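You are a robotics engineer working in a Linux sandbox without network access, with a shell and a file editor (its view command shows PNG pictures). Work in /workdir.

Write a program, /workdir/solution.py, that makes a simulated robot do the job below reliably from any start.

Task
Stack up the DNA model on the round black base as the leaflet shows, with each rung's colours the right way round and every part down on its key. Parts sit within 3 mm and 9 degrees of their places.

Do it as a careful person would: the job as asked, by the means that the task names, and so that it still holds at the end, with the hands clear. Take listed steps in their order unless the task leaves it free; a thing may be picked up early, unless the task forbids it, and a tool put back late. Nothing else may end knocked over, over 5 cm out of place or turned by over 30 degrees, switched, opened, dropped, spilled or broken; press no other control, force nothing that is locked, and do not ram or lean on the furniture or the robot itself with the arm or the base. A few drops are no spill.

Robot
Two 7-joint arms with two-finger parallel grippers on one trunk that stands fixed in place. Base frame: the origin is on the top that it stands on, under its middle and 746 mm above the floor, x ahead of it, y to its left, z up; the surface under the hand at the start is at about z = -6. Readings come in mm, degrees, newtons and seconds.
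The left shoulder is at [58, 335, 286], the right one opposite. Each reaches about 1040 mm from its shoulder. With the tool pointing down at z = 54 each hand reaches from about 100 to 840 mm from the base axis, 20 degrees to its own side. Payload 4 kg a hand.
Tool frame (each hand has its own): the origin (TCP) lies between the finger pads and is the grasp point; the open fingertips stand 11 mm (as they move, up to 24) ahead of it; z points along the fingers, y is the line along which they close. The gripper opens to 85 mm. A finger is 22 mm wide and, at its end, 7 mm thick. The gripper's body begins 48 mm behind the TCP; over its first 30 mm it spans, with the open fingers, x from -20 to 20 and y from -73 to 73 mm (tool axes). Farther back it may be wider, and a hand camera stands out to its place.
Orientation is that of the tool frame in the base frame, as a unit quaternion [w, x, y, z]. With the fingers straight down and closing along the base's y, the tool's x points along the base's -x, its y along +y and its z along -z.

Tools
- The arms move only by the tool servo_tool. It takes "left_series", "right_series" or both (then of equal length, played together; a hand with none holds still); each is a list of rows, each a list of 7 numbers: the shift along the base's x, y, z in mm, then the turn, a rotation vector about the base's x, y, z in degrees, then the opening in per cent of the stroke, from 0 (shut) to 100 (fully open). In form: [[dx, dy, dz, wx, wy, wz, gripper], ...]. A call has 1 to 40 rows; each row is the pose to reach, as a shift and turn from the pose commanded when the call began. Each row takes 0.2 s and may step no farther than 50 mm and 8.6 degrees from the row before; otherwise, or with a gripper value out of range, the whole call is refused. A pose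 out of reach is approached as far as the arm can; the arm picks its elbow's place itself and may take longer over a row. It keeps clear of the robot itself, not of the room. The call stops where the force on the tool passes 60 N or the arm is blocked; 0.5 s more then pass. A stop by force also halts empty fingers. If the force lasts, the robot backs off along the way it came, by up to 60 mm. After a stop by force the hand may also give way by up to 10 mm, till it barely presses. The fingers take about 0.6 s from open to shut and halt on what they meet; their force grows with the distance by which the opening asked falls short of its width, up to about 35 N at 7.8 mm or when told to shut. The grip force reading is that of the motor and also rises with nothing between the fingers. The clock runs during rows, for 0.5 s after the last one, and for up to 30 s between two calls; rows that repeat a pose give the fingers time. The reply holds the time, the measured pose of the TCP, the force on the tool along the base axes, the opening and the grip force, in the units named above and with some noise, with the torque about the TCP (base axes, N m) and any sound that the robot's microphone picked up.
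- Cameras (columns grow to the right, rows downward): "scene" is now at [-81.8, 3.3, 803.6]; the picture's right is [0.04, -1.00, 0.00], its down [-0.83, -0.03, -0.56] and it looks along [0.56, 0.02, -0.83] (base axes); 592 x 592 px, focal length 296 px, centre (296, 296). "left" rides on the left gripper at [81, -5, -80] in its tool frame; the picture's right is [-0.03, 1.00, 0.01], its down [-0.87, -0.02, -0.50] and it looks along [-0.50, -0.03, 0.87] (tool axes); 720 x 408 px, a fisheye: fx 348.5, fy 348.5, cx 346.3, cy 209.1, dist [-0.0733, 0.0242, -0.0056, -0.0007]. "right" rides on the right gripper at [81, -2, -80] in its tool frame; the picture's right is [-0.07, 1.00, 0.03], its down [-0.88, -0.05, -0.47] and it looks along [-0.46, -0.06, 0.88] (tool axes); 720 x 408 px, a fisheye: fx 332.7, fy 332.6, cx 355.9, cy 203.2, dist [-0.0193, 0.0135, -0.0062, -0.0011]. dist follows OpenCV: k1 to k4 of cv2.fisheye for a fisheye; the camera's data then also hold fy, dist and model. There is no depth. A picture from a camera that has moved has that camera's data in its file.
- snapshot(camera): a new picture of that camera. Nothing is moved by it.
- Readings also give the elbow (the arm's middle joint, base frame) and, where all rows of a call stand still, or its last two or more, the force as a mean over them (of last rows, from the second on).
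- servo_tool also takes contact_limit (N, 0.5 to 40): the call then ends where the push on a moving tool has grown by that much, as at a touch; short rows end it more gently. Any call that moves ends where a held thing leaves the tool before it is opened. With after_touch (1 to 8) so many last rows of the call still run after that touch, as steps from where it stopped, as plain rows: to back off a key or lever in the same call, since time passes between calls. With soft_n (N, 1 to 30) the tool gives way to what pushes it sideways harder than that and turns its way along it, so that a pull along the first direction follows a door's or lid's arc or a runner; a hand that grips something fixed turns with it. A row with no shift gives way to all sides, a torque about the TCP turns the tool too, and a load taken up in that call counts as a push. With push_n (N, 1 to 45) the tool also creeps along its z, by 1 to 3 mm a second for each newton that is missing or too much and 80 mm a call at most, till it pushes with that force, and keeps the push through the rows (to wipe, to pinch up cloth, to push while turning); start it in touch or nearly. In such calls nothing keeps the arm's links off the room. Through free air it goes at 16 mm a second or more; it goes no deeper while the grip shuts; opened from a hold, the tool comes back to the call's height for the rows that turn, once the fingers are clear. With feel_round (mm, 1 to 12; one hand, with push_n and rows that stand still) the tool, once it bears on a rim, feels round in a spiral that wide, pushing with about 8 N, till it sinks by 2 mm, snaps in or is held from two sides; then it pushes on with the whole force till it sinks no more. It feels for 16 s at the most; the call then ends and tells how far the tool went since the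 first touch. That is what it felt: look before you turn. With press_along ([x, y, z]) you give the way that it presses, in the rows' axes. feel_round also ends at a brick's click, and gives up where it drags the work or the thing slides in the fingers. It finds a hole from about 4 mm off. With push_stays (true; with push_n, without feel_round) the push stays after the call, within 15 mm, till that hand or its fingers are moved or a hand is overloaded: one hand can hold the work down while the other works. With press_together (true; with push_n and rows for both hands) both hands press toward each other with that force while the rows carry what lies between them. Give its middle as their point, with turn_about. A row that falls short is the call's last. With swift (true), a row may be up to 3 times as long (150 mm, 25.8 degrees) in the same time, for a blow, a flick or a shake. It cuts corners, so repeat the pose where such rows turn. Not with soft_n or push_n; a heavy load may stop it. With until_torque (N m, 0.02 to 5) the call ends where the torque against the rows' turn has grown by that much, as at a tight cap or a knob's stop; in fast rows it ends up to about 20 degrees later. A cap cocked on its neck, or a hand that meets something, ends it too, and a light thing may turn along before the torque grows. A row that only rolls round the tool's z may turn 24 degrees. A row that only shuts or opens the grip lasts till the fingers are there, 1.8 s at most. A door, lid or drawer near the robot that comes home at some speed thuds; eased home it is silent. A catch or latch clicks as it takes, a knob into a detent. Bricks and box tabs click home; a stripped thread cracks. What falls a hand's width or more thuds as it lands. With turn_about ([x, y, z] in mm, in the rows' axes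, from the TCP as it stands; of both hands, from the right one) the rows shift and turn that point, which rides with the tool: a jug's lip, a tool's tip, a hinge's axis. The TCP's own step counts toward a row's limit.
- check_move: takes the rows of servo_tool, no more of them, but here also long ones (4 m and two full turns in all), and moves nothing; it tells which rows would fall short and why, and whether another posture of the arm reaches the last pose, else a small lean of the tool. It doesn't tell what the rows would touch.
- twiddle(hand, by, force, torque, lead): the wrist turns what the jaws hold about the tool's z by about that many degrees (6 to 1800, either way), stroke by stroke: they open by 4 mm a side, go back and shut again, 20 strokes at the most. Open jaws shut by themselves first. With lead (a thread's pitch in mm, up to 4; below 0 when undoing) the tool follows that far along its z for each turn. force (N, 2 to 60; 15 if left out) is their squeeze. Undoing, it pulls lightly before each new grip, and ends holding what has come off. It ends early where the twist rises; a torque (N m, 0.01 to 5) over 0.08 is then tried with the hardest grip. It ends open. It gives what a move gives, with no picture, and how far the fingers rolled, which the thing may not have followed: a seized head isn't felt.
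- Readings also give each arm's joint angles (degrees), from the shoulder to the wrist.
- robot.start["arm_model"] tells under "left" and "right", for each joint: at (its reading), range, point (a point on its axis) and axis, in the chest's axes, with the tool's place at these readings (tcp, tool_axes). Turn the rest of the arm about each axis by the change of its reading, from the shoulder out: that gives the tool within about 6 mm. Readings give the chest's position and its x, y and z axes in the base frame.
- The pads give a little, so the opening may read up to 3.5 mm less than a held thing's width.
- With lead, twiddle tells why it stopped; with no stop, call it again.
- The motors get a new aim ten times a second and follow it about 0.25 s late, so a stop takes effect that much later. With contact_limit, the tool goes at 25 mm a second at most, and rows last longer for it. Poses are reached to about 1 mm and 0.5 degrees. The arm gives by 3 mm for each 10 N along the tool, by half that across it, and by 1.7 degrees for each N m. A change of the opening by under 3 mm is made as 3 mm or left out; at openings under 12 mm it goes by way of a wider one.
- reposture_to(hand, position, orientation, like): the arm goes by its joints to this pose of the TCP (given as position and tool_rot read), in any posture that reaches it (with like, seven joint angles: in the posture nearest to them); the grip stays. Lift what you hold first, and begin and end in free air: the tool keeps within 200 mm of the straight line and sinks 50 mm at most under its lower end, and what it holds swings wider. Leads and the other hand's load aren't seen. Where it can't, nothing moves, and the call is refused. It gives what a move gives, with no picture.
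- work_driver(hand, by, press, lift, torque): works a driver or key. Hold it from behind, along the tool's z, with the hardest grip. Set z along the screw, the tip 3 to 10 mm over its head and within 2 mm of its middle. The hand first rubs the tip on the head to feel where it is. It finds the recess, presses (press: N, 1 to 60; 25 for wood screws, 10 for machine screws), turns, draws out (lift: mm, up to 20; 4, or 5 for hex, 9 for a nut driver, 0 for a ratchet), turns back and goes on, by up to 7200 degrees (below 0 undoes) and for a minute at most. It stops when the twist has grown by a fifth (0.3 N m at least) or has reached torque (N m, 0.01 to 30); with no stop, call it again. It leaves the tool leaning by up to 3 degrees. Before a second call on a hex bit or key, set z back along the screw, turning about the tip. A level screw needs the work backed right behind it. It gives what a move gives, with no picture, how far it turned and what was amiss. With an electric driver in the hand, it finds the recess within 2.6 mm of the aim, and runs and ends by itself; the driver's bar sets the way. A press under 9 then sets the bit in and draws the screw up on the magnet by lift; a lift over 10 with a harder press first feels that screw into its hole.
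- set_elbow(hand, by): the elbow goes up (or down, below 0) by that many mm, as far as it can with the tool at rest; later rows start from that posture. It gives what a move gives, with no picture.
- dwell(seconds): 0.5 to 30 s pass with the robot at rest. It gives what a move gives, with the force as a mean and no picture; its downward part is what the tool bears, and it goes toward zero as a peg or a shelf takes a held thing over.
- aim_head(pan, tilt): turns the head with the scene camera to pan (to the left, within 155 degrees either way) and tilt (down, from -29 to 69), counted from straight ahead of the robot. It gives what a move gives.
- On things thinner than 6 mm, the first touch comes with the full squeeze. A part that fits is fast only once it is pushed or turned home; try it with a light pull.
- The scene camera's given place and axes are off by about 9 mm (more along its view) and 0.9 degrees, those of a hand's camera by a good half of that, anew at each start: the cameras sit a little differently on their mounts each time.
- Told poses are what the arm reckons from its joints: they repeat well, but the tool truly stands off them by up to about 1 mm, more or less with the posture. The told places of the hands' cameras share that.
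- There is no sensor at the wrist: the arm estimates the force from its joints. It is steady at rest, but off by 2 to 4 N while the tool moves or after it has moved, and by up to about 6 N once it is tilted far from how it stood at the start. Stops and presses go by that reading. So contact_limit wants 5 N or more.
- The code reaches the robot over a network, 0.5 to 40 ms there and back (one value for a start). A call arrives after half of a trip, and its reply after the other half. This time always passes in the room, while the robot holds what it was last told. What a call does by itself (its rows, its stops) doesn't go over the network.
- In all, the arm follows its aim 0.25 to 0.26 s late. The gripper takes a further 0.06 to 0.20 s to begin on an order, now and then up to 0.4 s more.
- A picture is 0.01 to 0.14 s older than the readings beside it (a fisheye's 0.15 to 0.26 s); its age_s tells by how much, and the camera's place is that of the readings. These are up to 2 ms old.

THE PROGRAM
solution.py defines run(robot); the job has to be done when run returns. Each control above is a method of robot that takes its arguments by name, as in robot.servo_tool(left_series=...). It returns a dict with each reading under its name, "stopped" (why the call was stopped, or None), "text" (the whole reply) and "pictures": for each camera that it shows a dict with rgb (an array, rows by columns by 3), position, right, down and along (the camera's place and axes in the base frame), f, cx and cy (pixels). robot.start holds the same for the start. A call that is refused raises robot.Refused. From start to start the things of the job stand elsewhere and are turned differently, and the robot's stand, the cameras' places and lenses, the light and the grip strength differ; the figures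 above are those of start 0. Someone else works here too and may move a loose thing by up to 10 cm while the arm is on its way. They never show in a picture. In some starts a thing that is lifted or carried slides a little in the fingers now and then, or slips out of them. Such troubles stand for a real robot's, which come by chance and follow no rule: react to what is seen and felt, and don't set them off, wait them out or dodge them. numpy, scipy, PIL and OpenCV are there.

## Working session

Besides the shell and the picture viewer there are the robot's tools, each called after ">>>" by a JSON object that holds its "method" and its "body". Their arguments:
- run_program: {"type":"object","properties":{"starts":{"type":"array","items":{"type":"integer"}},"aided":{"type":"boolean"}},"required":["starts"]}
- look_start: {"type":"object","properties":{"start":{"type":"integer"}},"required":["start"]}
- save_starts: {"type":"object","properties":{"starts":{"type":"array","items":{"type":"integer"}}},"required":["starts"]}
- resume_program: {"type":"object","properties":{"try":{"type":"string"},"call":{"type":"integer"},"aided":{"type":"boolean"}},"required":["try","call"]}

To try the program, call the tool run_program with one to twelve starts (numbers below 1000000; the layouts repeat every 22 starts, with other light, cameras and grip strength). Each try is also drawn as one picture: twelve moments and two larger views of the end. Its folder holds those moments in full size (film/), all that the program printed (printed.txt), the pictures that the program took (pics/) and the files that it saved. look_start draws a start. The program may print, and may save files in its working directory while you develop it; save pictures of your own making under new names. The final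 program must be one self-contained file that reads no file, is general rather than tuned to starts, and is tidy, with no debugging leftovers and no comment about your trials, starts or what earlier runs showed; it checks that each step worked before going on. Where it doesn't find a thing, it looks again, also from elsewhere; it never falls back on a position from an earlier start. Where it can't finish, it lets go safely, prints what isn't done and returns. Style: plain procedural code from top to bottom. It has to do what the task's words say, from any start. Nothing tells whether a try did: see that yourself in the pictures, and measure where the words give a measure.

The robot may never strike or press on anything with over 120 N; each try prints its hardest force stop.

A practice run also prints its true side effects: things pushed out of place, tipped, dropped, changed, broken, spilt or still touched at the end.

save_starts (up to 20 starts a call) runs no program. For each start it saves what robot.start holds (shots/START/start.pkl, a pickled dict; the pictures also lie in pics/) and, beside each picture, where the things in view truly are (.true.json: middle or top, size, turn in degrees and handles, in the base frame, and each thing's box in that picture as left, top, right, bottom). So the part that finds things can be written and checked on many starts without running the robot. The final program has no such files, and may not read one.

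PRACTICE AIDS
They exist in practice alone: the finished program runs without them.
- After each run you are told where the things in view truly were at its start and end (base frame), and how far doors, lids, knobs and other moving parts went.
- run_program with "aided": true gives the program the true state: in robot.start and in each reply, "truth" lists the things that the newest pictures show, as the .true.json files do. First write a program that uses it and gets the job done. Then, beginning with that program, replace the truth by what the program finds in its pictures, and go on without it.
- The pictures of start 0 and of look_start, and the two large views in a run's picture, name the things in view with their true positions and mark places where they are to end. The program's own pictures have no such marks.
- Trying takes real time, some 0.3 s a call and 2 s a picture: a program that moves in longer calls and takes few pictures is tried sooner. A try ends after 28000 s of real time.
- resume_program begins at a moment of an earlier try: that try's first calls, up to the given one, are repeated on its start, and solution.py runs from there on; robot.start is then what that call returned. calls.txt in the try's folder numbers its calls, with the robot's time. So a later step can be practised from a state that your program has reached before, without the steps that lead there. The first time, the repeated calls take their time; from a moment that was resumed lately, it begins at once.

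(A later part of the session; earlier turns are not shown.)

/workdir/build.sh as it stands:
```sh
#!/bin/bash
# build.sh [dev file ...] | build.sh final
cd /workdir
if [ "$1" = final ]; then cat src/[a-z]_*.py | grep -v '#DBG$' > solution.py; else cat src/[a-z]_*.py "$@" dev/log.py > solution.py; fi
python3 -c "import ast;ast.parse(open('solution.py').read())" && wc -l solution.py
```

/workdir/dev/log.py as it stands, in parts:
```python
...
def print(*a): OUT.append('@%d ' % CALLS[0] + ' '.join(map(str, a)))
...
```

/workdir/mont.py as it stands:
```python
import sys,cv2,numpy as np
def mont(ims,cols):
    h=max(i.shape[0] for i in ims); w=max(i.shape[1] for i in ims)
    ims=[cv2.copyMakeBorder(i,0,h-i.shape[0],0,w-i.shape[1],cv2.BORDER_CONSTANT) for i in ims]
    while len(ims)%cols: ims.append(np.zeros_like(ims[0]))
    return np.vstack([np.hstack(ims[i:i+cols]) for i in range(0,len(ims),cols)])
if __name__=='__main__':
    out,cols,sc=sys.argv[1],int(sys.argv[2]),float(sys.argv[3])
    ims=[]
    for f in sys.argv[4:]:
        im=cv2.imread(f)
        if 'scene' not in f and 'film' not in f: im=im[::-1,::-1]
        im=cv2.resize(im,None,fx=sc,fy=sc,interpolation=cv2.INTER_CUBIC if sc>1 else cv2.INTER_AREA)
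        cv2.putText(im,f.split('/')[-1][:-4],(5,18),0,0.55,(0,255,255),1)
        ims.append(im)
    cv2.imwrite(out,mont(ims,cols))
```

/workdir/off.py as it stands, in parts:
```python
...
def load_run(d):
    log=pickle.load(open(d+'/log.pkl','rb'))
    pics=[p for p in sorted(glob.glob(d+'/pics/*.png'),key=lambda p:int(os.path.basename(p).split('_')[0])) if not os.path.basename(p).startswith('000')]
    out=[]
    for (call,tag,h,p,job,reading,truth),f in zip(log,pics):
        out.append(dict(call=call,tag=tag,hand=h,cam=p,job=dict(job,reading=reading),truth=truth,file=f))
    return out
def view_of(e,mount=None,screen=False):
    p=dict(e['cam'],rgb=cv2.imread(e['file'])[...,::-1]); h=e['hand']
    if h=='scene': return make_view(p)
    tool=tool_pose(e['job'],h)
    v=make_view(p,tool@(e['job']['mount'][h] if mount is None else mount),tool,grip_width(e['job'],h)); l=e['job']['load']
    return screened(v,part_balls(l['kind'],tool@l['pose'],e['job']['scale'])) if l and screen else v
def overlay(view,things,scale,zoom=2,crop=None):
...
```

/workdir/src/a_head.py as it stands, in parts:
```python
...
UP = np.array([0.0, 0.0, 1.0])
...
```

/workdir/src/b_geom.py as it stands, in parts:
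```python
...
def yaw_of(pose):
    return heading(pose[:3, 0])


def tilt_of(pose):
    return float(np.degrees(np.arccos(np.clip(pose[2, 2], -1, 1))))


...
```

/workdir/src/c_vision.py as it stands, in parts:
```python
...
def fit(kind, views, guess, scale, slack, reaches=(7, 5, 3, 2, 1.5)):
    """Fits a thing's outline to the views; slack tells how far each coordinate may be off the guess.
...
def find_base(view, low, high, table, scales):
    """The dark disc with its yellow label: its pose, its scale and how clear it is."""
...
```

```bash
cd /workdir && ./build.sh
```

```text
1711 solution.py
```

>>> {"method": "run_program", "body": {"starts": [3,11,19,2,4,6,7,10,12,13,16,18], "aided": true}}

```text
start 3: the program ran to its end; ended at 705 s after 473 calls; force stops 0; side effects: none; picture: runs/013_start3/film.png
truly, at the start (base frame, mm): green and red rung middle [309.0, -109.0, 16.0], turned -177.0 degrees; helix spacer middle [215.0, 10.0, 14.0], turned -10.0 degrees; yellow and blue rung middle [278.0, 267.0, 16.0], turned -12.0 degrees; helix spacer middle [204.0, -69.0, 14.0], turned -150.0 degrees; yellow and blue rung middle [319.0, -42.0, 16.0], turned 10.0 degrees; helix spacer middle [210.0, -180.0, 14.0], turned -60.0 degrees; green and red rung middle [290.0, 321.0, 16.0], turned -5.0 degrees; helix spacer middle [257.0, -237.0, 6.0], turned 79.0 degrees; green and red rung middle [352.0, -246.0, 8.0], turned 173.0 degrees; helix spacer middle [386.0, 274.0, 6.0], turned 161.0 degrees; yellow and blue rung middle [275.0, 396.0, 16.0], turned 151.0 degrees; helix spacer middle [184.0, 502.0, 6.0], turned 14.0 degrees; green and red rung middle [312.0, 17.0, 16.0], turned -178.0 degrees; helix spacer middle [205.0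, 319.0, 14.0], turned 125.0 degrees; yellow and blue rung middle [388.0, 464.0, 13.0], turned -179.0 degrees; right helix board middle [266.0, -89.0, 2.0], turned -87.0 degrees
truly, at the end (base frame, mm): green and red rung middle [237.0, 136.0, 97.0], turned 171.0 degrees; yellow and blue rung middle [236.0, 137.0, 58.0], turned -81.0 degrees; yellow and blue rung middle [236.0, 137.0, 77.0], turned 135.0 degrees; helix spacer middle [237.0, 137.0, 104.0], turned -152.0 degrees; green and red rung middle [236.0, 138.0, 156.0], turned 99.0 degrees; helix spacer middle [236.0, 137.0, 124.0], turned 64.0 degrees; green and red rung middle [236.0, 137.0, 117.0], turned -152.0 degrees; helix spacer middle [237.0, 136.0, 85.0], turned 171.0 degrees; yellow and blue rung middle [237.0, 137.0, 176.0], turned -43.0 degrees; green and red rung middle [236.0, 137.0, 38.0], turned -117.0 degrees; helix spacer middle [236.0, 138.0, 164.0], turned 135.0 degrees; yellow and blue rung middle [236.0, 137.0, 136.0], turned 63.0 degrees
@473 The model is complete.

start 11: the program ran to its end; ended at 861 s after 525 calls; force stops 0; side effects: none; picture: runs/013_start11/film.png
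truly, at the start (base frame, mm): green and red rung middle [281.0, 396.0, 15.0], turned 1.0 degrees; helix spacer middle [145.0, -22.0, 13.0], turned 149.0 degrees; yellow and blue rung middle [253.0, -169.0, 15.0], turned 8.0 degrees; helix spacer middle [359.0, -98.0, 5.0], turned 105.0 degrees; yellow and blue rung middle [290.0, 256.0, 15.0], turned 167.0 degrees; helix spacer middle [112.0, -153.0, 13.0], turned -107.0 degrees; green and red rung middle [304.0, 315.0, 15.0], turned -8.0 degrees; helix spacer middle [209.0, -243.0, 13.0], turned 139.0 degrees; green and red rung middle [310.0, 467.0, 15.0], turned -37.0 degrees; helix spacer middle [208.0, 433.0, 13.0], turned -80.0 degrees; yellow and blue rung middle [255.0, -7.0, 15.0], turned -9.0 degrees; helix spacer middle [175.0, 392.0, 13.0], turned -160.0 degrees; green and red rung middle [261.0, -76.0, 15.0], turned -170.0 degrees; helix spacer middle [186.0, 294.0, 13.0], turned 54.0 degrees; yellow and blue rung middle [247.0, -271.0, 12.0], turned -116.0 degrees; helix leaflet middle [547.0, -42.0, 129.0], turned -108.0 degrees
truly, at the end (base frame, mm): green and red rung middle [223.0, 110.0, 158.0], turned 129.0 degrees; helix spacer middle [223.0, 110.0, 106.0], turned -124.0 degrees; yellow and blue rung middle [224.0, 110.0, 138.0], turned 92.0 degrees; yellow and blue rung middle [224.0, 110.0, 78.0], turned 164.0 degrees; green and red rung middle [223.0, 111.0, 118.0], turned -125.0 degrees; helix spacer middle [223.0, 110.0, 86.0], turned 20.0 degrees; green and red rung middle [223.0, 110.0, 98.0], turned -160.0 degrees; helix spacer middle [223.0, 110.0, 146.0], turned 128.0 degrees; yellow and blue rung middle [224.0, 110.0, 58.0], turned -51.0 degrees; helix spacer middle [223.0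, 110.0, 166.0], turned 164.0 degrees; green and red rung middle [224.0, 110.0, 37.0], turned -88.0 degrees; yellow and blue rung middle [224.0, 110.0, 179.0], turned -16.0 degrees
@525 The model is complete.

start 19: the program ran to its end; ended at 799 s after 500 calls; force stops 0; side effects: none; picture: runs/013_start19/film.png
truly, at the start (base frame, mm): green and red rung middle [316.0, 379.0, 13.0], turned 177.0 degrees; helix spacer middle [201.0, 46.0, 10.0], turned -44.0 degrees; yellow and blue rung middle [306.0, 440.0, 13.0], turned -173.0 degrees; helix spacer middle [204.0, -25.0, 10.0], turned -58.0 degrees; yellow and blue rung middle [334.0, 37.0, 13.0], turned -180.0 degrees; helix spacer middle [229.0, -95.0, 10.0], turned -107.0 degrees; green and red rung middle [332.0, 298.0, 13.0], turned 2.0 degrees; helix spacer middle [202.0, -202.0, 6.0], turned 23.0 degrees; green and red rung middle [361.0, -186.0, 11.0], turned -25.0 degrees; helix spacer middle [169.0, 469.0, 10.0], turned -11.0 degrees; yellow and blue rung middle [316.0, -92.0, 13.0], turned 180.0 degrees; helix spacer middle [225.0, 411.0, 10.0], turned -133.0 degrees; green and red rung middle [322.0, -17.0, 13.0], turned 180.0 degrees; helix spacer middle [204.0, 373.0, 10.0], turned -84.0 degrees; yellow and blue rung middle [281.0, 502.0, 13.0], turned -6.0 degrees; right helix board middle [277.0, -63.0, -3.0], turned -86.0 degrees
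truly, at the end (base frame, mm): green and red rung middle [237.0, 170.0, 99.0], turned -157.0 degrees; helix spacer middle [237.0, 170.0, 128.0], turned -85.0 degrees; yellow and blue rung middle [237.0, 170.0, 141.0], turned 95.0 degrees; yellow and blue rung middle [237.0, 170.0, 57.0], turned -50.0 degrees; green and red rung middle [237.0, 170.0, 120.0], turned -121.0 degrees; helix spacer middle [237.0, 170.0, 149.0], turned 131.0 degrees; green and red rung middle [237.0, 170.0, 162.0], turned 131.0 degrees; helix spacer middle [238.0, 170.0, 170.0], turned -13.0 degrees; yellow and blue rung middle [237.0, 170.0, 78.0], turned 166.0 degrees; green and red rung middle [237.0, 170.0, 36.0], turned -87.0 degrees; yellow and blue rung middle [237.0, 170.0, 183.0], turned -14.0 degrees
@500 The model is complete.

start 2: the program ran to its end; ended at 905 s after 573 calls; force stops 0; side effects: none; picture: runs/013_start2/film.png
truly, at the start (base frame, mm): green and red rung middle [265.0, -251.0, 11.0], turned 174.0 degrees; helix spacer middle [158.0, -45.0, 9.0], turned -45.0 degrees; yellow and blue rung middle [280.0, 186.0, 11.0], turned -5.0 degrees; helix spacer middle [378.0, -116.0, 1.0], turned -175.0 degrees; yellow and blue rung middle [268.0, 255.0, 11.0], turned 163.0 degrees; helix spacer middle [151.0, -297.0, 1.0], turned -131.0 degrees; green and red rung middle [276.0, -115.0, 11.0], turned -171.0 degrees; helix spacer middle [172.0, -229.0, 9.0], turned -168.0 degrees; green and red rung middle [278.0, -55.0, 11.0], turned -12.0 degrees; helix spacer middle [205.0, 414.0, 9.0], turned -113.0 degrees; yellow and blue rung middle [283.0, 332.0, 11.0], turned -177.0 degrees; helix spacer middle [182.0, 326.0, 9.0], turned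 73.0 degrees; green and red rung middle [264.0, -178.0, 11.0], turned -6.0 degrees; helix spacer middle [257.0, 419.0, 9.0], turned 117.0 degrees; yellow and blue rung middle [404.0, 434.0, 3.0], turned 105.0 degrees; helix leaflet middle [571.0, 93.0, 126.0], turned -89.0 degrees
truly, at the end (base frame, mm): green and red rung middle [254.0, 73.0, 93.0], turned 162.0 degrees; helix spacer middle [253.0, 73.0, 61.0], turned -52.0 degrees; yellow and blue rung middle [254.0, 73.0, 53.0], turned -89.0 degrees; helix spacer middle [254.0, 73.0, 41.0], turned 90.0 degrees; yellow and blue rung middle [254.0, 73.0, 133.0], turned 54.0 degrees; helix spacer middle [253.0, 73.0, 140.0], turned -90.0 degrees; green and red rung middle [253.0, 73.0, 113.0], turned -163.0 degrees; helix spacer middle [253.0, 73.0, 81.0], turned 163.0 degrees; green and red rung middle [253.0, 73.0, 33.0], turned -127.0 degrees; yellow and blue rung middle [253.0, 73.0, 172.0], turned -55.0 degrees; helix spacer middle [254.0, 73.0, 120.0], turned -127.0 degrees; green and red rung middle [253.0, 73.0, 152.0], turned 90.0 degrees; helix spacer middle [254.0, 74.0, 101.0], turned 18.0 degrees; yellow and blue rung middle [253.0, 73.0, 73.0], turned 128.0 degrees
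@573 The model is complete.

start 4: the program ran to its end; ended at 684 s after 459 calls; force stops 0; side effects: none; picture: runs/013_start4/film.png
truly, at the start (base frame, mm): green and red rung middle [306.0, 265.0, 15.0], turned -10.0 degrees; helix spacer middle [183.0, -118.0, 13.0], turned 100.0 degrees; yellow and blue rung middle [311.0, -236.0, 15.0], turned -167.0 degrees; helix spacer middle [194.0, -163.0, 13.0], turned 107.0 degrees; yellow and blue rung middle [304.0, -92.0, 15.0], turned 11.0 degrees; helix spacer middle [191.0, -214.0, 13.0], turned -126.0 degrees; green and red rung middle [313.0, 162.0, 15.0], turned -6.0 degrees; helix spacer middle [190.0, -313.0, 13.0], turned -13.0 degrees; green and red rung middle [301.0, -340.0, 13.0], turned -72.0 degrees; helix spacer middle [200.0, 331.0, 13.0], turned -32.0 degrees; yellow and blue rung middle [294.0, -180.0, 15.0], turned 177.0 degrees; helix spacer middle [222.0, 264.0, 13.0], turned -155.0 degrees; green and red rung middle [303.0, 366.0, 15.0], turned -17.0 degrees; helix spacer middle [222.0, 224.0, 13.0], turned -88.0 degrees; yellow and blue rung middle [307.0, 208.0, 15.0], turned -5.0 degrees; helix leaflet middle [566.0, 110.0, 130.0], turned -97.0 degrees
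truly, at the end (base frame, mm): green and red rung middle [249.0, 29.0, 37.0], turned -94.0 degrees; yellow and blue rung middle [249.0, 29.0, 134.0], turned 86.0 degrees; yellow and blue rung middle [249.0, 29.0, 56.0], turned -58.0 degrees; helix spacer middle [249.0, 29.0, 122.0], turned -95.0 degrees; green and red rung middle [249.0, 29.0, 95.0], turned -167.0 degrees; helix spacer middle [249.0, 30.0, 142.0], turned -58.0 degrees; green and red rung middle [249.0, 29.0, 154.0], turned 122.0 degrees; helix spacer middle [250.0, 30.0, 161.0], turned -22.0 degrees; yellow and blue rung middle [249.0, 29.0, 76.0], turned 159.0 degrees; helix spacer middle [249.0, 29.0, 103.0], turned -131.0 degrees; green and red rung middle [249.0, 29.0, 115.0], turned -131.0 degrees; helix spacer middle [249.0, 29.0, 83.0], turned -166.0 degrees; yellow and blue rung middle [250.0, 30.0, 173.0], turned -22.0 degrees
@459 The model is complete.

start 6: the program ran to its end; ended at 894 s after 559 calls; force stops 0; side effects: none; picture: runs/013_start6/film.png
truly, at the start (base frame, mm): green and red rung middle [277.0, -77.0, 13.0], turned 178.0 degrees; helix spacer middle [149.0, -11.0, 11.0], turned 157.0 degrees; yellow and blue rung middle [269.0, -3.0, 13.0], turned 179.0 degrees; helix spacer middle [232.0, -209.0, 11.0], turned 174.0 degrees; yellow and blue rung middle [331.0, 307.0, 13.0], turned 177.0 degrees; helix spacer middle [190.0, -157.0, 11.0], turned -11.0 degrees; green and red rung middle [336.0, 243.0, 13.0], turned 1.0 degrees; helix spacer middle [177.0, -196.0, 11.0], turned 173.0 degrees; green and red rung middle [345.0, -237.0, 5.0], turned -170.0 degrees; helix spacer middle [239.0, 420.0, 11.0], turned -151.0 degrees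; yellow and blue rung middle [345.0, 371.0, 13.0], turned -166.0 degrees; helix spacer middle [230.0, 359.0, 11.0], turned -73.0 degrees; green and red rung middle [288.0, -139.0, 13.0], turned 4.0 degrees; helix spacer middle [212.0, 317.0, 11.0], turned 176.0 degrees; yellow and blue rung middle [439.0, 454.0, 9.0], turned -171.0 degrees; helix leaflet middle [576.0, -11.0, 126.0], turned -85.0 degrees
truly, at the end (base frame, mm): green and red rung middle [241.0, 126.0, 100.0], turned -167.0 degrees; helix spacer middle [241.0, 126.0, 108.0], turned -131.0 degrees; yellow and blue rung middle [241.0, 126.0, 57.0], turned -56.0 degrees; yellow and blue rung middle [241.0, 126.0, 79.0], turned 159.0 degrees; green and red rung middle [241.0, 126.0, 36.0], turned -92.0 degrees; helix spacer middle [241.0, 126.0, 87.0], turned -166.0 degrees; green and red rung middle [242.0, 126.0, 163.0], turned 121.0 degrees; yellow and blue rung middle [241.0, 126.0, 142.0], turned 85.0 degrees; helix spacer middle [242.0, 126.0, 171.0], turned 158.0 degrees; green and red rung middle [241.0, 126.0, 121.0], turned -131.0 degrees; yellow and blue rung middle [242.0, 126.0, 184.0], turned -22.0 degrees
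@559 The model is complete.

start 7: the program ran to its end; ended at 690 s after 462 calls; force stops 0; side effects: none; picture: runs/013_start7/film.png
truly, at the start (base frame, mm): green and red rung middle [310.0, 262.0, 18.0], turned -175.0 degrees; helix spacer middle [195.0, -64.0, 16.0], turned -119.0 degrees; yellow and blue rung middle [337.0, -253.0, 18.0], turned -179.0 degrees; helix spacer middle [233.0, -126.0, 16.0], turned 79.0 degrees; yellow and blue rung middle [301.0, 313.0, 18.0], turned 180.0 degrees; helix spacer middle [223.0, -163.0, 16.0], turned 108.0 degrees; green and red rung middle [321.0, -194.0, 18.0], turned -156.0 degrees; helix spacer middle [197.0, -257.0, 16.0], turned 92.0 degrees; green and red rung middle [343.0, -57.0, 18.0], turned -28.0 degrees; helix spacer middle [192.0, 326.0, 16.0], turned -105.0 degrees; yellow and blue rung middle [328.0, -120.0, 18.0], turned -2.0 degrees; helix spacer middle [211.0, 453.0, 7.0], turned -94.0 degrees; green and red rung middle [308.0, 401.0, 18.0], turned -20.0 degrees; helix spacer middle [217.0, 273.0, 16.0], turned 130.0 degrees; yellow and blue rung middle [269.0, 201.0, 18.0], turned -31.0 degrees; helix leaflet middle [559.0, 111.0, 132.0], turned -76.0 degrees
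truly, at the end (base frame, mm): green and red rung middle [242.0, 74.0, 112.0], turned -149.0 degrees; yellow and blue rung middle [242.0, 74.0, 75.0], turned 142.0 degrees; helix spacer middle [242.0, 74.0, 82.0], turned -3.0 degrees; yellow and blue rung middle [241.0, 74.0, 168.0], turned -41.0 degrees; green and red rung middle [242.0, 74.0, 93.0], turned 175.0 degrees; helix spacer middle [242.0, 74.0, 101.0], turned 31.0 degrees; green and red rung middle [242.0, 73.0, 38.0], turned -113.0 degrees; helix spacer middle [241.0, 74.0, 138.0], turned -77.0 degrees; yellow and blue rung middle [242.0, 74.0, 56.0], turned -75.0 degrees; helix spacer middle [241.0, 74.0, 156.0], turned 139.0 degrees; green and red rung middle [241.0, 74.0, 149.0], turned 103.0 degrees; helix spacer middle [242.0, 74.0, 119.0], turned 67.0 degrees; yellow and blue rung middle [242.0, 74.0, 131.0], turned 68.0 degrees
@462 The model is complete.

start 10: the program ran to its end; ended at 157 s after 100 calls; force stops 0; side effects: none; picture: runs/013_start10/film.png
truly, at the start (base frame, mm): green and red rung middle [295.0, 229.0, 10.0], turned -177.0 degrees; helix spacer middle [148.0, -89.0, 0.0], turned 47.0 degrees; yellow and blue rung middle [305.0, -238.0, 10.0], turned -176.0 degrees; helix spacer middle [207.0, -155.0, 8.0], turned -167.0 degrees; yellow and blue rung middle [296.0, 301.0, 10.0], turned -1.0 degrees; helix spacer middle [208.0, -236.0, 8.0], turned -125.0 degrees; green and red rung middle [271.0, 360.0, 10.0], turned 2.0 degrees; helix spacer middle [217.0, -300.0, 8.0], turned 170.0 degrees; green and red rung middle [371.0, -329.0, 9.0], turned 143.0 degrees; helix spacer middle [179.0, 330.0, 8.0], turned 21.0 degrees; yellow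 and blue rung middle [304.0, -187.0, 10.0], turned 7.0 degrees; helix spacer middle [182.0, 279.0, 8.0], turned -15.0 degrees; green and red rung middle [300.0, -115.0, 10.0], turned 1.0 degrees; helix spacer middle [163.0, 239.0, 8.0], turned 28.0 degrees; yellow and blue rung middle [302.0, 173.0, 10.0], turned -2.0 degrees; helix base middle [274.0, 29.0, 10.0], turned -43.0 degrees
truly, at the end (base frame, mm): green and red rung middle [295.0, 229.0, 10.0], turned -177.0 degrees; helix spacer middle [148.0, -89.0, 0.0], turned 47.0 degrees; yellow and blue rung middle [305.0, -238.0, 10.0], turned -176.0 degrees; helix spacer middle [207.0, -155.0, 8.0], turned -167.0 degrees; yellow and blue rung middle [296.0, 301.0, 10.0], turned -1.0 degrees; helix spacer middle [208.0, -236.0, 8.0], turned -125.0 degrees; green and red rung middle [271.0, 360.0, 10.0], turned 2.0 degrees; helix spacer middle [217.0, -300.0, 8.0], turned 170.0 degrees; green and red rung middle [371.0, -329.0, 9.0], turned 143.0 degrees; helix spacer middle [179.0, 330.0, 8.0], turned 21.0 degrees; yellow and blue rung middle [304.0, -187.0, 10.0], turned 7.0 degrees; helix spacer middle [182.0, 279.0, 8.0], turned -15.0 degrees; green and red rung middle [300.0, -115.0, 10.0], turned 1.0 degrees; helix spacer middle [163.0, 239.0, 8.0], turned 28.0 degrees; yellow and blue rung middle [302.0, 173.0, 10.0], turned -2.0 degrees
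@97 Not done: the base could not be measured with the right hand. The model has 0 of its 15 parts.

start 12: the program ran to its end; ended at 771 s after 502 calls; force stops 0; side effects: none; picture: runs/013_start12/film.png
truly, at the start (base frame, mm): green and red rung middle [251.0, -228.0, 17.0], turned -173.0 degrees; helix spacer middle [365.0, 157.0, 15.0], turned 70.0 degrees; yellow and blue rung middle [256.0, 168.0, 17.0], turned -19.0 degrees; helix spacer middle [412.0, -303.0, 7.0], turned -75.0 degrees; yellow and blue rung middle [249.0, -175.0, 17.0], turned 14.0 degrees; helix spacer middle [340.0, 296.0, 15.0], turned -119.0 degrees; green and red rung middle [243.0, -107.0, 17.0], turned 166.0 degrees; helix spacer middle [205.0, -357.0, 7.0], turned -110.0 degrees; green and red rung middle [279.0, -368.0, 13.0], turned 79.0 degrees; helix spacer middle [337.0, -311.0, 15.0], turned 67.0 degrees; yellow and blue rung middle [259.0, 227.0, 17.0], turned 166.0 degrees; helix spacer middle [428.0, 226.0, 7.0], turned -49.0 degrees; green and red rung middle [256.0, 276.0, 17.0], turned -17.0 degrees; helix spacer middle [334.0, -205.0, 15.0], turned 131.0 degrees; yellow and blue rung middle [358.0, 374.0, 16.0], turned -138.0 degrees; helix leaflet middle [626.0, -36.0, 132.0], turned -80.0 degrees
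truly, at the end (base frame, mm): green and red rung middle [295.0, 0.0, 94.0], turned 157.0 degrees; helix spacer middle [295.0, 0.0, 120.0], turned 46.0 degrees; yellow and blue rung middle [296.0, 0.0, 57.0], turned -97.0 degrees; yellow and blue rung middle [296.0, 0.0, 75.0], turned 120.0 degrees; green and red rung middle [295.0, 1.0, 38.0], turned -132.0 degrees; helix spacer middle [295.0, -1.0, 158.0], turned -67.0 degrees; green and red rung middle [295.0, 0.0, 151.0], turned 78.0 degrees; yellow and blue rung middle [295.0, 0.0, 132.0], turned 46.0 degrees; helix spacer middle [295.0, 0.0, 139.0], turned -100.0 degrees; green and red rung middle [295.0, 1.0, 113.0], turned -170.0 degrees; yellow and blue rung middle [296.0, -1.0, 170.0], turned -67.0 degrees
@502 The model is complete.

start 13: the program ran to its end; ended at 679 s after 453 calls; force stops 0; side effects: none; picture: runs/013_start13/film.png
truly, at the start (base frame, mm): green and red rung middle [283.0, -243.0, 14.0], turned -8.0 degrees; helix spacer middle [181.0, -97.0, 12.0], turned 36.0 degrees; yellow and blue rung middle [309.0, -96.0, 14.0], turned -7.0 degrees; helix spacer middle [210.0, -160.0, 12.0], turned -160.0 degrees; yellow and blue rung middle [302.0, 294.0, 14.0], turned -12.0 degrees; helix spacer middle [192.0, -221.0, 12.0], turned -51.0 degrees; green and red rung middle [287.0, 166.0, 14.0], turned 164.0 degrees; helix spacer middle [162.0, -301.0, 12.0], turned -16.0 degrees; green and red rung middle [365.0, -331.0, 11.0], turned -9.0 degrees; helix spacer middle [219.0, 356.0, 12.0], turned 91.0 degrees; yellow and blue rung middle [295.0, 228.0, 14.0], turned -9.0 degrees; helix spacer middle [285.0, 365.0, 12.0], turned 84.0 degrees; green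 and red rung middle [291.0, -193.0, 14.0], turned -10.0 degrees; helix spacer middle [421.0, 186.0, 4.0], turned -26.0 degrees; yellow and blue rung middle [361.0, 373.0, 14.0], turned -127.0 degrees; helix leaflet middle [595.0, 35.0, 129.0], turned -79.0 degrees
truly, at the end (base frame, mm): green and red rung middle [255.0, 32.0, 119.0], turned -130.0 degrees; yellow and blue rung middle [254.0, 31.0, 58.0], turned -59.0 degrees; yellow and blue rung middle [256.0, 31.0, 181.0], turned -20.0 degrees; helix spacer middle [254.0, 31.0, 107.0], turned -129.0 degrees; green and red rung middle [254.0, 31.0, 38.0], turned -94.0 degrees; helix spacer middle [256.0, 31.0, 168.0], turned -21.0 degrees; green and red rung middle [256.0, 31.0, 160.0], turned 122.0 degrees; yellow and blue rung middle [255.0, 31.0, 140.0], turned 86.0 degrees; green and red rung middle [255.0, 31.0, 99.0], turned -165.0 degrees; helix spacer middle [254.0, 31.0, 86.0], turned -166.0 degrees; yellow and blue rung middle [254.0, 31.0, 78.0], turned 158.0 degrees
@453 The model is complete.

start 16: the program ran to its end; ended at 718 s after 484 calls; force stops 0; side effects: none; picture: runs/013_start16/film.png
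truly, at the start (base frame, mm): green and red rung middle [300.0, 285.0, 13.0], turned 178.0 degrees; helix spacer middle [204.0, -89.0, 10.0], turned -50.0 degrees; yellow and blue rung middle [283.0, -277.0, 13.0], turned -22.0 degrees; helix spacer middle [194.0, -134.0, 10.0], turned 143.0 degrees; yellow and blue rung middle [261.0, 177.0, 13.0], turned -14.0 degrees; helix spacer middle [395.0, -214.0, 3.0], turned -119.0 degrees; green and red rung middle [291.0, 227.0, 13.0], turned 162.0 degrees; helix spacer middle [166.0, -264.0, 10.0], turned 21.0 degrees; green and red rung middle [301.0, -84.0, 13.0], turned 168.0 degrees; helix spacer middle [317.0, 353.0, 10.0], turned -173.0 degrees; yellow and blue rung middle [303.0, -152.0, 13.0], turned 179.0 degrees; helix spacer middle [449.0, 228.0, 3.0], turned -136.0 degrees; green and red rung middle [304.0, -215.0, 13.0], turned -16.0 degrees; helix spacer middle [183.0, 223.0, 10.0], turned -105.0 degrees; yellow and blue rung middle [391.0, 375.0, 10.0], turned -85.0 degrees; helix leaflet middle [605.0, -78.0, 127.0], turned -98.0 degrees
truly, at the end (base frame, mm): green and red rung middle [219.0, 43.0, 161.0], turned 106.0 degrees; yellow and blue rung middle [220.0, 43.0, 182.0], turned -37.0 degrees; yellow and blue rung middle [219.0, 43.0, 57.0], turned -72.0 degrees; green and red rung middle [219.0, 43.0, 99.0], turned -180.0 degrees; helix spacer middle [220.0, 43.0, 169.0], turned -38.0 degrees; green and red rung middle [219.0, 43.0, 37.0], turned -107.0 degrees; helix spacer middle [219.0, 44.0, 128.0], turned 71.0 degrees; yellow and blue rung middle [219.0, 44.0, 140.0], turned 71.0 degrees; green and red rung middle [219.0, 43.0, 120.0], turned -145.0 degrees; helix spacer middle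 [219.0, 44.0, 148.0], turned -73.0 degrees; yellow and blue rung middle [219.0, 43.0, 78.0], turned 144.0 degrees
@484 The model is complete.

start 18: the program ran to its end; ended at 153 s after 94 calls; force stops 0; side effects: none; picture: runs/013_start18/film.png
truly, at the start (base frame, mm): green and red rung middle [324.0, -182.0, 8.0], turned -161.0 degrees; helix spacer middle [203.0, -211.0, 5.0], turned -158.0 degrees; yellow and blue rung middle [350.0, -304.0, 8.0], turned 34.0 degrees; helix spacer middle [237.0, -276.0, 6.0], turned -118.0 degrees; yellow and blue rung middle [312.0, 290.0, 8.0], turned 0.0 degrees; helix spacer middle [253.0, -329.0, 6.0], turned 39.0 degrees; green and red rung middle [339.0, 173.0, 8.0], turned -3.0 degrees; helix spacer middle [352.0, -367.0, 6.0], turned 51.0 degrees; green and red rung middle [502.0, -376.0, 0.0], turned 0.0 degrees; helix spacer middle [263.0, 343.0, -2.0], turned -31.0 degrees; yellow and blue rung middle [342.0, 239.0, 8.0], turned -167.0 degrees; helix spacer middle [439.0, 182.0, -2.0], turned -64.0 degrees; green and red rung middle [340.0, -240.0, 8.0], turned 12.0 degrees; helix spacer middle [219.0, 124.0, 5.0], turned 34.0 degrees; yellow and blue rung middle [346.0, 114.0, 8.0], turned -4.0 degrees; helix leaflet middle [596.0, -99.0, 123.0], turned -87.0 degrees
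truly, at the end (base frame, mm): green and red rung middle [324.0, -182.0, 8.0], turned -161.0 degrees; helix spacer middle [203.0, -211.0, 5.0], turned -158.0 degrees; yellow and blue rung middle [350.0, -304.0, 8.0], turned 34.0 degrees; helix spacer middle [237.0, -276.0, 6.0], turned -118.0 degrees; yellow and blue rung middle [312.0, 290.0, 8.0], turned 0.0 degrees; helix spacer middle [253.0, -329.0, 6.0], turned 39.0 degrees; green and red rung middle [339.0, 173.0, 8.0], turned -3.0 degrees; helix spacer middle [352.0, -367.0, 6.0], turned 51.0 degrees; green and red rung middle [502.0, -376.0, 0.0], turned 0.0 degrees; helix spacer middle [263.0, 343.0, -2.0], turned -31.0 degrees; yellow and blue rung middle [342.0, 239.0, 8.0], turned -167.0 degrees; helix spacer middle [439.0, 182.0, -2.0], turned -64.0 degrees; green and red rung middle [340.0, -240.0, 8.0], turned 12.0 degrees; helix spacer middle [219.0, 124.0, 5.0], turned 34.0 degrees; yellow and blue rung middle [346.0, 114.0, 8.0], turned -4.0 degrees
@94 Not done: the base could not be measured with the right hand. The model has 0 of its 15 parts.
```

```bash
cd /workdir; cat runs/013_start10/out.txt | cut -c1-220; echo; cat runs/013_start18/out.txt | cut -c1-220
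```

```text
@24    mount left [  8.12  -4.01  -8.05  -0.03   0.05   0.1  273.75  28.59  -7.07 -43.07] 0.9643 0.58
@27    touch True 0.26 0.0
@30    base [272.1  24.3 -14.3] -42.8 0.68
@44    mount right [ -0.62  -0.02   2.53   0.13   0.3    0.28 273.75  29.16  -7.83 -43.3 ] 0.9416 3.32
@46    base [272.3  24.4 -13.9] -42.6 0.73
@60    mount right [ -0.29   0.05   1.14   0.06   0.29   0.31 273.99  29.17  -7.41 -43.33] 0.9472 2.38
@62    base [270.7  23.3 -16.2] -41.8 0.73
@76    mount right [ -0.82   0.09   2.52   0.16   0.31   0.29 273.83  29.16  -7.47 -43.3 ] 0.9394 5.3
@78    base [270.8  23.4 -16.2] -41.6 0.74
@92    mount right [ -1.15  -0.29   4.08   0.12   0.26   0.08 273.82  29.26  -7.69 -43.06] 0.9319 4.58
@92    risk right 60 [ 22. -19. -18. -17. -19. -18. -18. -17.]
@93    reposture right [116.  39.  60. 111. -20.  48. -75.] [-50.2, -84.2, 608.9] -> [116.  39.  60. 111. -20.  48. -75.] [-50.2, -84.2, 608.9] 11.7 None
@93    risk right 86 [ 21. -19. -18. -17. -19. -18.  14. -17.]
@94    reposture right [116.  39.  60. 111. -20.  48. -75.] [-50.2, -84.2, 608.9] -> [116.  39.  60. 111. -20.  48. -75.] [-50.2, -84.2, 608.9] 8.4 None
@94    risk right 73 [ 22. -19. -18. -17. -19. -18. -18. -17.]
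@95    reposture right [116.  39.  60. 111. -20.  48. -75.] [-50.2, -84.2, 608.9] -> [116.  39.  60. 111. -20.  48. -75.] [-50.2, -84.2, 608.9] 8.4 None
@97    reposture right [135. -27.  88.  51.  45. 102. -22.] [201.1, -453.1, 663.0] -> [ 1. 10.  2. 58. -1. 86.  1.] [134.0, -335.2, 699.9] 3.5 None
@97 Not done: the base could not be measured with the right hand. The model has 0 of its 15 parts.

@24    mount left [  1.04  -0.46  -0.5   -0.2   -0.26   0.06 334.6  -39.39 -10.34 -74.43] 0.9905 0.42
@27    touch True 0.28 0.0
@44    mount right [ -7.36  -2.92   8.78  -0.08   0.36   0.41 333.72 -38.84  -7.79 -74.52] 0.9043 2.82
@60    mount right [ -7.48  -2.81   8.93  -0.05   0.41   0.49 333.84 -38.93  -7.99 -74.56] 0.9042 2.56
@62    base [331.7 -45.8 -19.9] -72.8 0.79
@76    mount right [ -7.71  -2.83   9.43  -0.04   0.36   0.39 333.82 -38.95  -7.96 -74.48] 0.9011 2.76
@78    base [332.  -45.7 -19.9] -73.2 0.79
@92    mount right [ -7.29  -2.66   8.13  -0.04   0.4    0.5  334.04 -38.95  -7.81 -74.55] 0.908 2.48
@94    reposture right [ 35.  16.  61.  50. -24.  97.  14.] [165.8, -266.1, 687.9] -> [ 2. 10.  4. 58. -2. 87.  2.] [134.0, -333.1, 700.1] 4.2 None
@94 Not done: the base could not be measured with the right hand. The model has 0 of its 15 parts.
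```

```bash
cd /workdir && python3 odd.py runs/013_start{3,11,19,2,4,6,7,12,13,16}; grep -c reposture runs/013_*/out.txt; grep -h "touch \|mount" runs/013_*/out.txt | cut -c1-150
```

```text
013_start3 @192 risk right 18 [41. 72. 104. 125. 1. -14. -18. -17.] | @321 D104/0 | @393 base [-0.87 -0.38 0.01 0.23] 0.45 | @436 D143/6 | insp0.81 | @472 sits [-0.31 0.37 -0.76 -0. -0.01 2.34] 0.49 | @472 COLOUR blue [('blue', np.float64(0.49833261698622694)), (None, 0.0), (None, 0.0), ('blue', np.f
013_start11 @376 D121/6 | @412 ! right [12.4 -21.3 14.4 -0.9 -0.3 -4.1] None [63.6, 62.7, -37.7, 50.7, 26.4, 66.9, 40.5] | @414 ! right [12.1 -13.6 8.9 -0.1 -0. -0.7] None [63.8, 64.2, -38.1, 48.7, 26.3, 67.3, 44.7] | insp0.82 | @426 risk right 15 [29. 44. 59. -17. -17. -16. -16. -15. 2. -9. -14. -4. 7. 20. 34. 50. 71. 111.] | @448 D285/24 | @488 D123/0 | insp0.69
013_start19 @26 risk left 20 [27. 34. 41. 47. 55. 63. 14. 8. 1. -8.] | @219 sits [0.33 0.3 0.49 -0.04 0.15 -0.09] 0.57 | @321 sits [0.88 -0.59 1.04 0.11 0.16 0.33] 0.5 | @351 D159/18 | @395 D112/0 | @434 D145/18 | insp0.89 | insp0.8
013_start2 @4 risk right 48 [79. 110. 136. 154. 162. 22. 4. 8. 11. 15. 18.] | @159 top blue [0.54 0.64 0.13 -0.76] 0.5 | @207 base [-0.18 -0.18 -0.02 -0.76] 0.48 | @265 sits [0.53 -0.26 0.71 0.04 0.08 0.59] 0.62 | @279 base [0.01 1.03 0. -0.05] 0.28 | @314 sits [0.33 -0.64 -0.22 -0.1 -0.06 0.4] 0.55 | @320 loose blue right [271.5 255.4 0.5] -19.8 tilt 5.7 0.11 | insp0.74 | @368 ! right [13.8 -81.7 33.2 -3.8 1.4 -13.2] None [66.6, 54.9, -23.9, 59.2, 17.9, 61.4, 4.7] | @370 ! right [9.6 -19.7 8. -0.8 0.4 -1.8] None [69.4, 64.1, -25.8, 44.3, 19.9, 64.6, 17.2] | insp0.81 | @374 sits [0.1 0.61 -0.97 2.82 -2.81 43.42] 0.4 | @399 D160/18 | @431 sits [0.21 -0.96 0. 0.06 0.13 2.08] 0.56 | @465 D271/18 | @512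 top spacer [0.42 0.83 -0.09 -1.58] 0.33 | @512 NOSEAT | insp0.8 | @528 risk right 6 [22. -17. -17. -16. -14. -7. 3. -8. -19. -18. -17. -17. -16. -8. 11. 39. 78.] | @561 SLID blue -4.5 | insp0.84
013_start4 @285 top spacer [0.12 0.05 0.21 -0.36] 0.5 | @374 D138/6 | insp0.56
013_start6 @59 risk right 26 [41. 65. 94. 115. 125. 149. 175. 205. 18. 12. 7. 4. 4. 7. 13. 22. 38.] | @148 risk right 20 [44. 76. 111. 133. 3. -11. -18. -17.] | @165 SLID spacer -2.7 | @165 base [0.03 0.22 -0.02 0.94] 0.47 | @239 SLID green -1.4 | L8g @287 hand [2.82 2.1 0.35 -0.89] 0.4 22.1 SLIPPED | @293 ! left [0.3 -0. 0.3 0.1 0. 0.1] stopped in row 4 (left hand): the held thing left the tool; the | @293 LOST green [341. 290. 60.] 30.5 [288. -139. 27.] [242. 126.] | insp0.9 | @334 top spacer [-1.68 0.39 -0.09 1.3] 0.48 | @373 loose blue left [347. 370.8 -3.1] 13.4 tilt 1.8 0.09 | insp0.87 | @394 risk right 17 [27. 41. 64. 93. 115. 118. 145. 169. 199. 11. 6. 4. 3. 7. 13. 23. 40.] | @400 risk right 73 [-19. -19. -18. -18. -17. -11. 57. 43. 29. 16. 6. 10. 20. 31. 43. 57.] | @410 D104/0 | @432 top spacer [0.2 -0.84 0.12 0.25] 0.48 | @448 loose spacer right [212.2 315.4 0.1] -3.5 tilt 4.6 0.57 | @473 DK169/0 | @544 SLID blue -2.8 | insp0.82
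013_start7 @372 D126/0 | insp0.61 | insp0.66
013_start12 @213 sits [0.97 1.69 1.07 0.02 0.1 0.15] 0.62 | @277 base [-0.18 -0.45 -0.01 -0.58] 0.44 | @346 WIDTH 0.0 23.9 | insp0.82 | @400 D149/12 | @464 D112/0 | insp0.66
013_start13 @157 base [-0.07 -0.03 -0.02 -0.04] 0.45 | @215 sits [1.37 -1.89 0.59 0.14 0.17 -0.78] 0.62 | @311 sits [1.26 1.05 0.59 0.06 0.04 0.49] 0.55 | @367 D103/0 | insp0.87
013_start16 @133 SLID blue -1.6 | @172 loose blue right [303.6 -149.4 3.] -2.5 tilt 3.4 0.18 | insp0.9 | @199 D105/0 | @317 SLID green -1.5 | @351 sits [-0.35 0.33 -0.11 0.21 -0.04 -1.11] 0.53 | @405 loose green right [300.9 285.3 4.2] 177.6 tilt 1.3 0.56 | @414 SLID green -2.3 | insp0.52 | insp0.73
runs/013_start10/out.txt:4
runs/013_start11/out.txt:3
runs/013_start12/out.txt:1
runs/013_start13/out.txt:0
runs/013_start16/out.txt:0
runs/013_start18/out.txt:1
runs/013_start19/out.txt:3
runs/013_start2/out.txt:2
runs/013_start3/out.txt:3
runs/013_start4/out.txt:2
runs/013_start6/out.txt:12
runs/013_start7/out.txt:1
@24    mount left [  8.12  -4.01  -8.05  -0.03   0.05   0.1  273.75  28.59  -7.07 -43.07] 0.9643 0.58
@27    touch True 0.26 0.0
@44    mount right [ -0.62  -0.02   2.53   0.13   0.3    0.28 273.75  29.16  -7.83 -43.3 ] 0.9416 3.32
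@60    mount right [ -0.29   0.05   1.14   0.06   0.29   0.31 273.99  29.17  -7.41 -43.33] 0.9472 2.38
@76    mount right [ -0.82   0.09   2.52   0.16   0.31   0.29 273.83  29.16  -7.47 -43.3 ] 0.9394 5.3
@92    mount right [ -1.15  -0.29   4.08   0.12   0.26   0.08 273.82  29.26  -7.69 -43.06] 0.9319 4.58
@24    mount left [  5.07  -0.76  -0.05   0.23   0.14   0.12 223.41 109.07  -4.99 -86.79] 1.0227 0.45
@27    touch True 1.37 0.0
@44    mount right [ -1.94   3.31  -3.14   0.02   0.    -0.11 223.49 109.81  -4.13 -86.65] 1.0163 0.42
@47    touch True 0.45 0.0
@26    mount left [  -9.05    1.6     1.24    0.37   -0.1     0.    295.21    0.61   -0.78 -132.41] 0.9566 0.35
@29    touch True 0.04 0.0
@46    mount right [  -7.43   -4.2     4.33   -0.03    0.22    0.68  297.24   -1.78   -0.31 -132.73] 0.9556 0.94
@49    touch True 0.41 0.0
@24    mount left [ -1.55   0.89  -0.16   0.    -0.17   1.17 253.98  30.74  -4.63 -93.93] 1.0341 0.39
@27    touch True 0.2 0.0
@44    mount right [ -7.44   1.17   4.99   0.08   0.18  -0.03 254.49  30.66  -4.59 -93.59] 1.0376 0.33
@47    touch True -0.27 0.0
@24    mount left [  -3.19   -2.33    4.32    0.53    0.21    0.02  219.3    43.17   -6.07 -108.07] 1.0479 0.37
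@27    touch True 0.14 0.0
@44    mount right [  -1.49    0.83   -4.69    0.03   -0.37   -0.07  219.37   43.12   -5.92 -108.06] 1.0519 0.36
@47    touch True -0.05 0.0
@24    mount left [  1.04  -0.46  -0.5   -0.2   -0.26   0.06 334.6  -39.39 -10.34 -74.43] 0.9905 0.42
@27    touch True 0.28 0.0
@44    mount right [ -7.36  -2.92   8.78  -0.08   0.36   0.41 333.72 -38.84  -7.79 -74.52] 0.9043 2.82
@60    mount right [ -7.48  -2.81   8.93  -0.05   0.41   0.49 333.84 -38.93  -7.99 -74.56] 0.9042 2.56
@76    mount right [ -7.71  -2.83   9.43  -0.04   0.36   0.39 333.82 -38.95  -7.96 -74.48] 0.9011 2.76
@92    mount right [ -7.29  -2.66   8.13  -0.04   0.4    0.5  334.04 -38.95  -7.81 -74.55] 0.908 2.48
@25    mount left [  4.88  -3.66  -9.15  -0.27   0.55   0.38 237.08 170.19  -7.9  -86.67] 1.0598 0.33
@31    touch True 0.76 1.4
@49    mount right [ -3.15   1.46  -4.1    0.18  -0.45   0.23 236.43 170.66  -7.58 -86.79] 1.0642 0.44
@52    touch True 0.67 0.0
@26    mount left [   4.88   -1.38    1.82    0.29    0.46   -0.14  253.02   73.36   -7.92 -127.73] 1.0079 0.4
@29    touch True 0.73 0.0
@47    mount right [  -2.79    1.82   10.16   -0.48    0.47   -0.14  253.17   73.56   -7.34 -127.47] 1.0068 0.49
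@50    touch True 0.5 0.0
@24    mount left [   4.75    1.22  -10.41    0.09    0.54   -0.37  235.97  137.37   -3.04 -116.77] 0.9968 0.49
@27    touch True 0.55 0.0
@44    mount right [   1.86   -1.46   -0.34    0.04   -0.32    0.15  236.27  137.2    -2.99 -116.84] 0.9967 0.55
@47    touch True 0.31 0.0
@25    mount left [ -2.86  -0.99   6.04   0.16   0.06  -0.28 248.78  28.93  -3.71 -92.78] 0.988 0.34
@28    touch True 0.54 0.0
@45    mount right [ -3.32  -4.45   5.33   0.33  -0.07   0.24 248.82  29.62  -3.25 -92.61] 0.9865 0.32
@48    touch True 0.13 0.0
@24    mount left [ -2.54  -1.81   2.49  -0.43   0.15   0.01 241.31 126.08  -6.65 -94.49] 1.0667 0.36
@27    touch True -0.05 0.0
@44    mount right [ -2.62  -3.3    3.88   0.82   0.38   0.34 240.56 125.88  -6.15 -94.48] 1.0644 0.39
@47    touch True -0.27 0.0
@24    mount left [   2.98   -1.37   -4.35   -0.25    0.58    0.2   241.98   74.34   -0.3  -111.89] 0.9405 0.3
@27    touch True -0.06 0.0
@44    mount right [   1.46    0.08   -5.65   -0.01    0.27    0.03  241.84   73.51   -0.15 -111.64] 0.9415 0.5
@47    touch True -0.44 0.0
```

```bash
cd /workdir && cat off.py; cat show.py; cat t_cal.py | head -50; ls runs/013_start18/pics | head -40
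```

```text
import glob, pickle, numpy as np, cv2, os
from mont import mont
for f in sorted(glob.glob('/workdir/src/[a-z]_*.py')): exec(open(f).read())
def load_run(d):
    log=pickle.load(open(d+'/log.pkl','rb'))
    pics=[p for p in sorted(glob.glob(d+'/pics/*.png'),key=lambda p:int(os.path.basename(p).split('_')[0])) if not os.path.basename(p).startswith('000')]
    out=[]
    for (call,tag,h,p,job,reading,truth),f in zip(log,pics):
        out.append(dict(call=call,tag=tag,hand=h,cam=p,job=dict(job,reading=reading),truth=truth,file=f))
    return out
def view_of(e,mount=None,screen=False):
    p=dict(e['cam'],rgb=cv2.imread(e['file'])[...,::-1]); h=e['hand']
    if h=='scene': return make_view(p)
    tool=tool_pose(e['job'],h)
    v=make_view(p,tool@(e['job']['mount'][h] if mount is None else mount),tool,grip_width(e['job'],h)); l=e['job']['load']
    return screened(v,part_balls(l['kind'],tool@l['pose'],e['job']['scale'])) if l and screen else v
def overlay(view,things,scale,zoom=2,crop=None):
    im=(np.clip(view['image'],0,1)*255).astype(np.uint8)[...,::-1]
    im=cv2.resize(im,None,fx=zoom,fy=zoom,interpolation=cv2.INTER_CUBIC).copy()
    for n,(kind,pose) in enumerate(things):
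        e=outline(kind,apply(inverse(pose),view['pose'][:3,3])/scale); P=apply(pose,e[:,:3]*scale); s=in_sight(view,P)
        for q in project(view,P)[s]: cv2.circle(im,tuple(np.rint((q+.5)*zoom-.5).astype(int).tolist()),1,[(0,0,255),(255,0,255),(0,255,0)][n%3],-1)
    if crop is not None:
        c=np.rint((project(view,crop[0])+.5)*zoom).astype(int); r=int(crop[1]*zoom)
        im=cv2.copyMakeBorder(im,r,r,r,r,cv2.BORDER_CONSTANT); c=np.clip(c,0,np.array(im.shape[1::-1])-2*r); im=im[c[1]:c[1]+2*r,c[0]:c[0]+2*r]
    return np.ascontiguousarray(im[::-1,::-1])
# show.py rundir call... : crops round the fingers with the load's outline
from off import *
import sys
L={e['call']:e for e in load_run(sys.argv[1])}; ims=[]
r=int(os.environ.get('R',85)); z=float(os.environ.get('Z',2.5))
for c in sys.argv[2:]:
    k=max(k for k in L if k<=int(c)); e=L[k]; v=view_of(e); job=e['job']; th=[]
    if job['load'] is not None and not os.environ.get('N'): th.append((job['load']['kind'],v['tool']@job['load']['pose']))
    im=overlay(v,th,job['scale'],z,(apply(v['tool'],(0,0,float(os.environ.get('D',35)))),r)); cv2.putText(im,str(k),(5,20),0,.6,(0,255,255)); ims.append(im)
cv2.imwrite('v/a.png',mont(ims,int(os.environ.get('C',4))))
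from off import *
import sys
def bundle(views,mount0,base,scale,free,reaches=(5,3,2,1.5,1.5),perview=0):
    # x: mount6, base4, scale, focal, cx, cy, k1
    n=len(views); x=np.zeros(15+6*n); x[6:9]=base[:3,3]; x[9]=yaw_of(base); x[10]=scale
    sig=np.r_[[5]*3,[.6]*3,[1e3]*5,[.03 if 'f' in free else 1e-6],[5 if 'c' in free else 1e-6]*2,[.02 if 'k' in free else 1e-6],([.4]*3+[.06]*3)*n if perview else [1e-6]*6*n]
    x0=x.copy()
    def un(x):
        m=nudged(mount0,x)
        return [dict(v,pose=nudged(v['tool'],x[15+6*i:21+6*i])@m,focal=v['focal']*(1+x[11]),centre=v['centre']+x[12:14],dist=np.array(v['dist'])+[x[14],0,0,0]) for i,v in enumerate(views)],upright(x[6:9],x[9]),x[10]
    for R in reaches:
        V,b,s=un(x); M=[match_edges('base',v,b,s,R) for v in V]; w=np.sqrt(np.concatenate([m[3] for m in M]))
        def err(u):
            y=x0+u*np.minimum(sig,1); V,b,s2=un(y); return np.r_[edge_errors(V,M,b,s2/s)*w/0.5,(y-x0)/sig]
        r=least_squares(err,(x-x0)/np.minimum(sig,1),loss='soft_l1'); x=x0+r.x*np.minimum(sig,1)
    e=r.fun[:len(w)]*.5; sd=np.sqrt(np.diag(np.linalg.inv(r.jac.T@r.jac)))*np.minimum(sig,1)
    return x,sd,np.median(np.abs(e[w>.5])),un(x)
np.set_printoptions(suppress=True,linewidth=200)
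if __name__=='__main__':
  for d in ('runs/007_start1','runs/007_start17'):
    L=load_run(d)
    print([t for t in L[1]['truth'] if 'base' in str(t)][:1])
    for h in HANDS:
        E=[e for e in L if 'calibrate' in e['tag'] and e['hand']==h]; after=L[-1]['job']
        V=[view_of(e) for e in E]
        for free,pv in (('',0),('f',0),('fck',0),('',1),('f',1),('fck',1)):
            x,sd,med,_=bundle(V,after['mount'][h],after['base'][h],after['scale'],free,perview=pv)
            tot=difference(nudged(after['mount'][h],x),E[0]['job']['mount'][h])
            print(h,free.ljust(3),pv,tot.round(2),x[6:10].round(2),x[10:15].round(4),'sd',sd[8:12].round(3),'med',med.round(3), x[15:].reshape(-1,6).std(0).round(2) if pv else '')
000_left.json
000_left.png
000_right.json
000_right.png
000_scene.json
000_scene.png
011_scene.json
011_scene.png
014_left.json
014_left.png
016_left.json
016_left.png
018_left.json
018_left.png
021_left.json
021_left.png
023_left.json
023_left.png
025_left.json
025_left.png
028_left.json
028_left.png
030_left.json
030_left.png
039_right.json
039_right.png
042_right.json
042_right.png
044_right.json
044_right.png
047_right.json
047_right.png
049_right.json
049_right.png
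052_right.json
052_right.png
054_right.json
054_right.png
056_right.json
056_right.png
```

```bash
cd /workdir && cat > t_c2.py <<'E'
from off import *
import sys
np.set_printoptions(suppress=True,linewidth=200)
d=sys.argv[1]; h=sys.argv[2]
L=load_run(d); E=[e for e in L if 'calibrate' in e['tag'] and e['hand']==h][:8]
ims=[]
for e in E:
    v=view_of(e); job=e['job']
    guess,sc,_=find_base(v,job['middle']-190,job['middle']+190,job['table'],job['scale']*np.arange(0.88,1.13,0.03))
    pose,share=fit("base",[v],guess,job["scale"],(20,20,20,3,3,10),(16,12,8,5,3,2,1.5))
    print(e['call'],round(sc,3),pose[:3,3].round(1),round(yaw_of(pose),1),round(tilt_of(pose),1),round(share,2),round(job['scale'],3), e['cam'].get('age_s'))
    ims.append(overlay(v,[('base',pose)],job['scale'],1.2,(pose[:3,3]+15*UP,190)))
print({k:v for k,v in E[0]['cam'].items()})
cv2.imwrite('v/a.png',mont(ims,4))
E
python3 t_c2.py runs/013_start18 right
```

```text
30 1.02 [331.5 -45.9 -19.2] -72.7 0.7 0.81 0.991 0.173
32 1.02 [336.5 -39.9 -12.2] -73.8 0.9 0.88 0.991 0.176
34 0.991 [336.2 -36.7 -12.1] -74.1 0.2 0.96 0.991 0.174
36 1.02 [337.  -38.9 -12.1] -74.2 0.3 1.0 0.991 0.173
38 0.991 [335.8 -41.5 -12.3] -74.4 0.3 0.95 0.991 0.17
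40 1.05 [332.8 -41.8 -11.9] -74.4 0.5 0.84 0.991 0.157
42 0.991 [331.4 -40.6 -12.1] -74.1 0.2 0.94 0.991 0.156
44 1.02 [331.7 -41.3 -12.6] -74.0 0.3 0.95 0.991 0.164
{'position': array([415.8,  42.4, 207.2]), 'right': array([ 0.7652, -0.6418, -0.0512]), 'down': array([-0.5356, -0.6787,  0.5024]), 'along': array([-0.3573, -0.3571, -0.8631]), 'f': 341.4, 'cx': 358.8, 'cy': 191.8, 'fy': 341.4, 'dist': array([-0.0548,  0.0126, -0.0033, -0.0012]), 'model': 'fisheye', 'age_s': 0.173}
```

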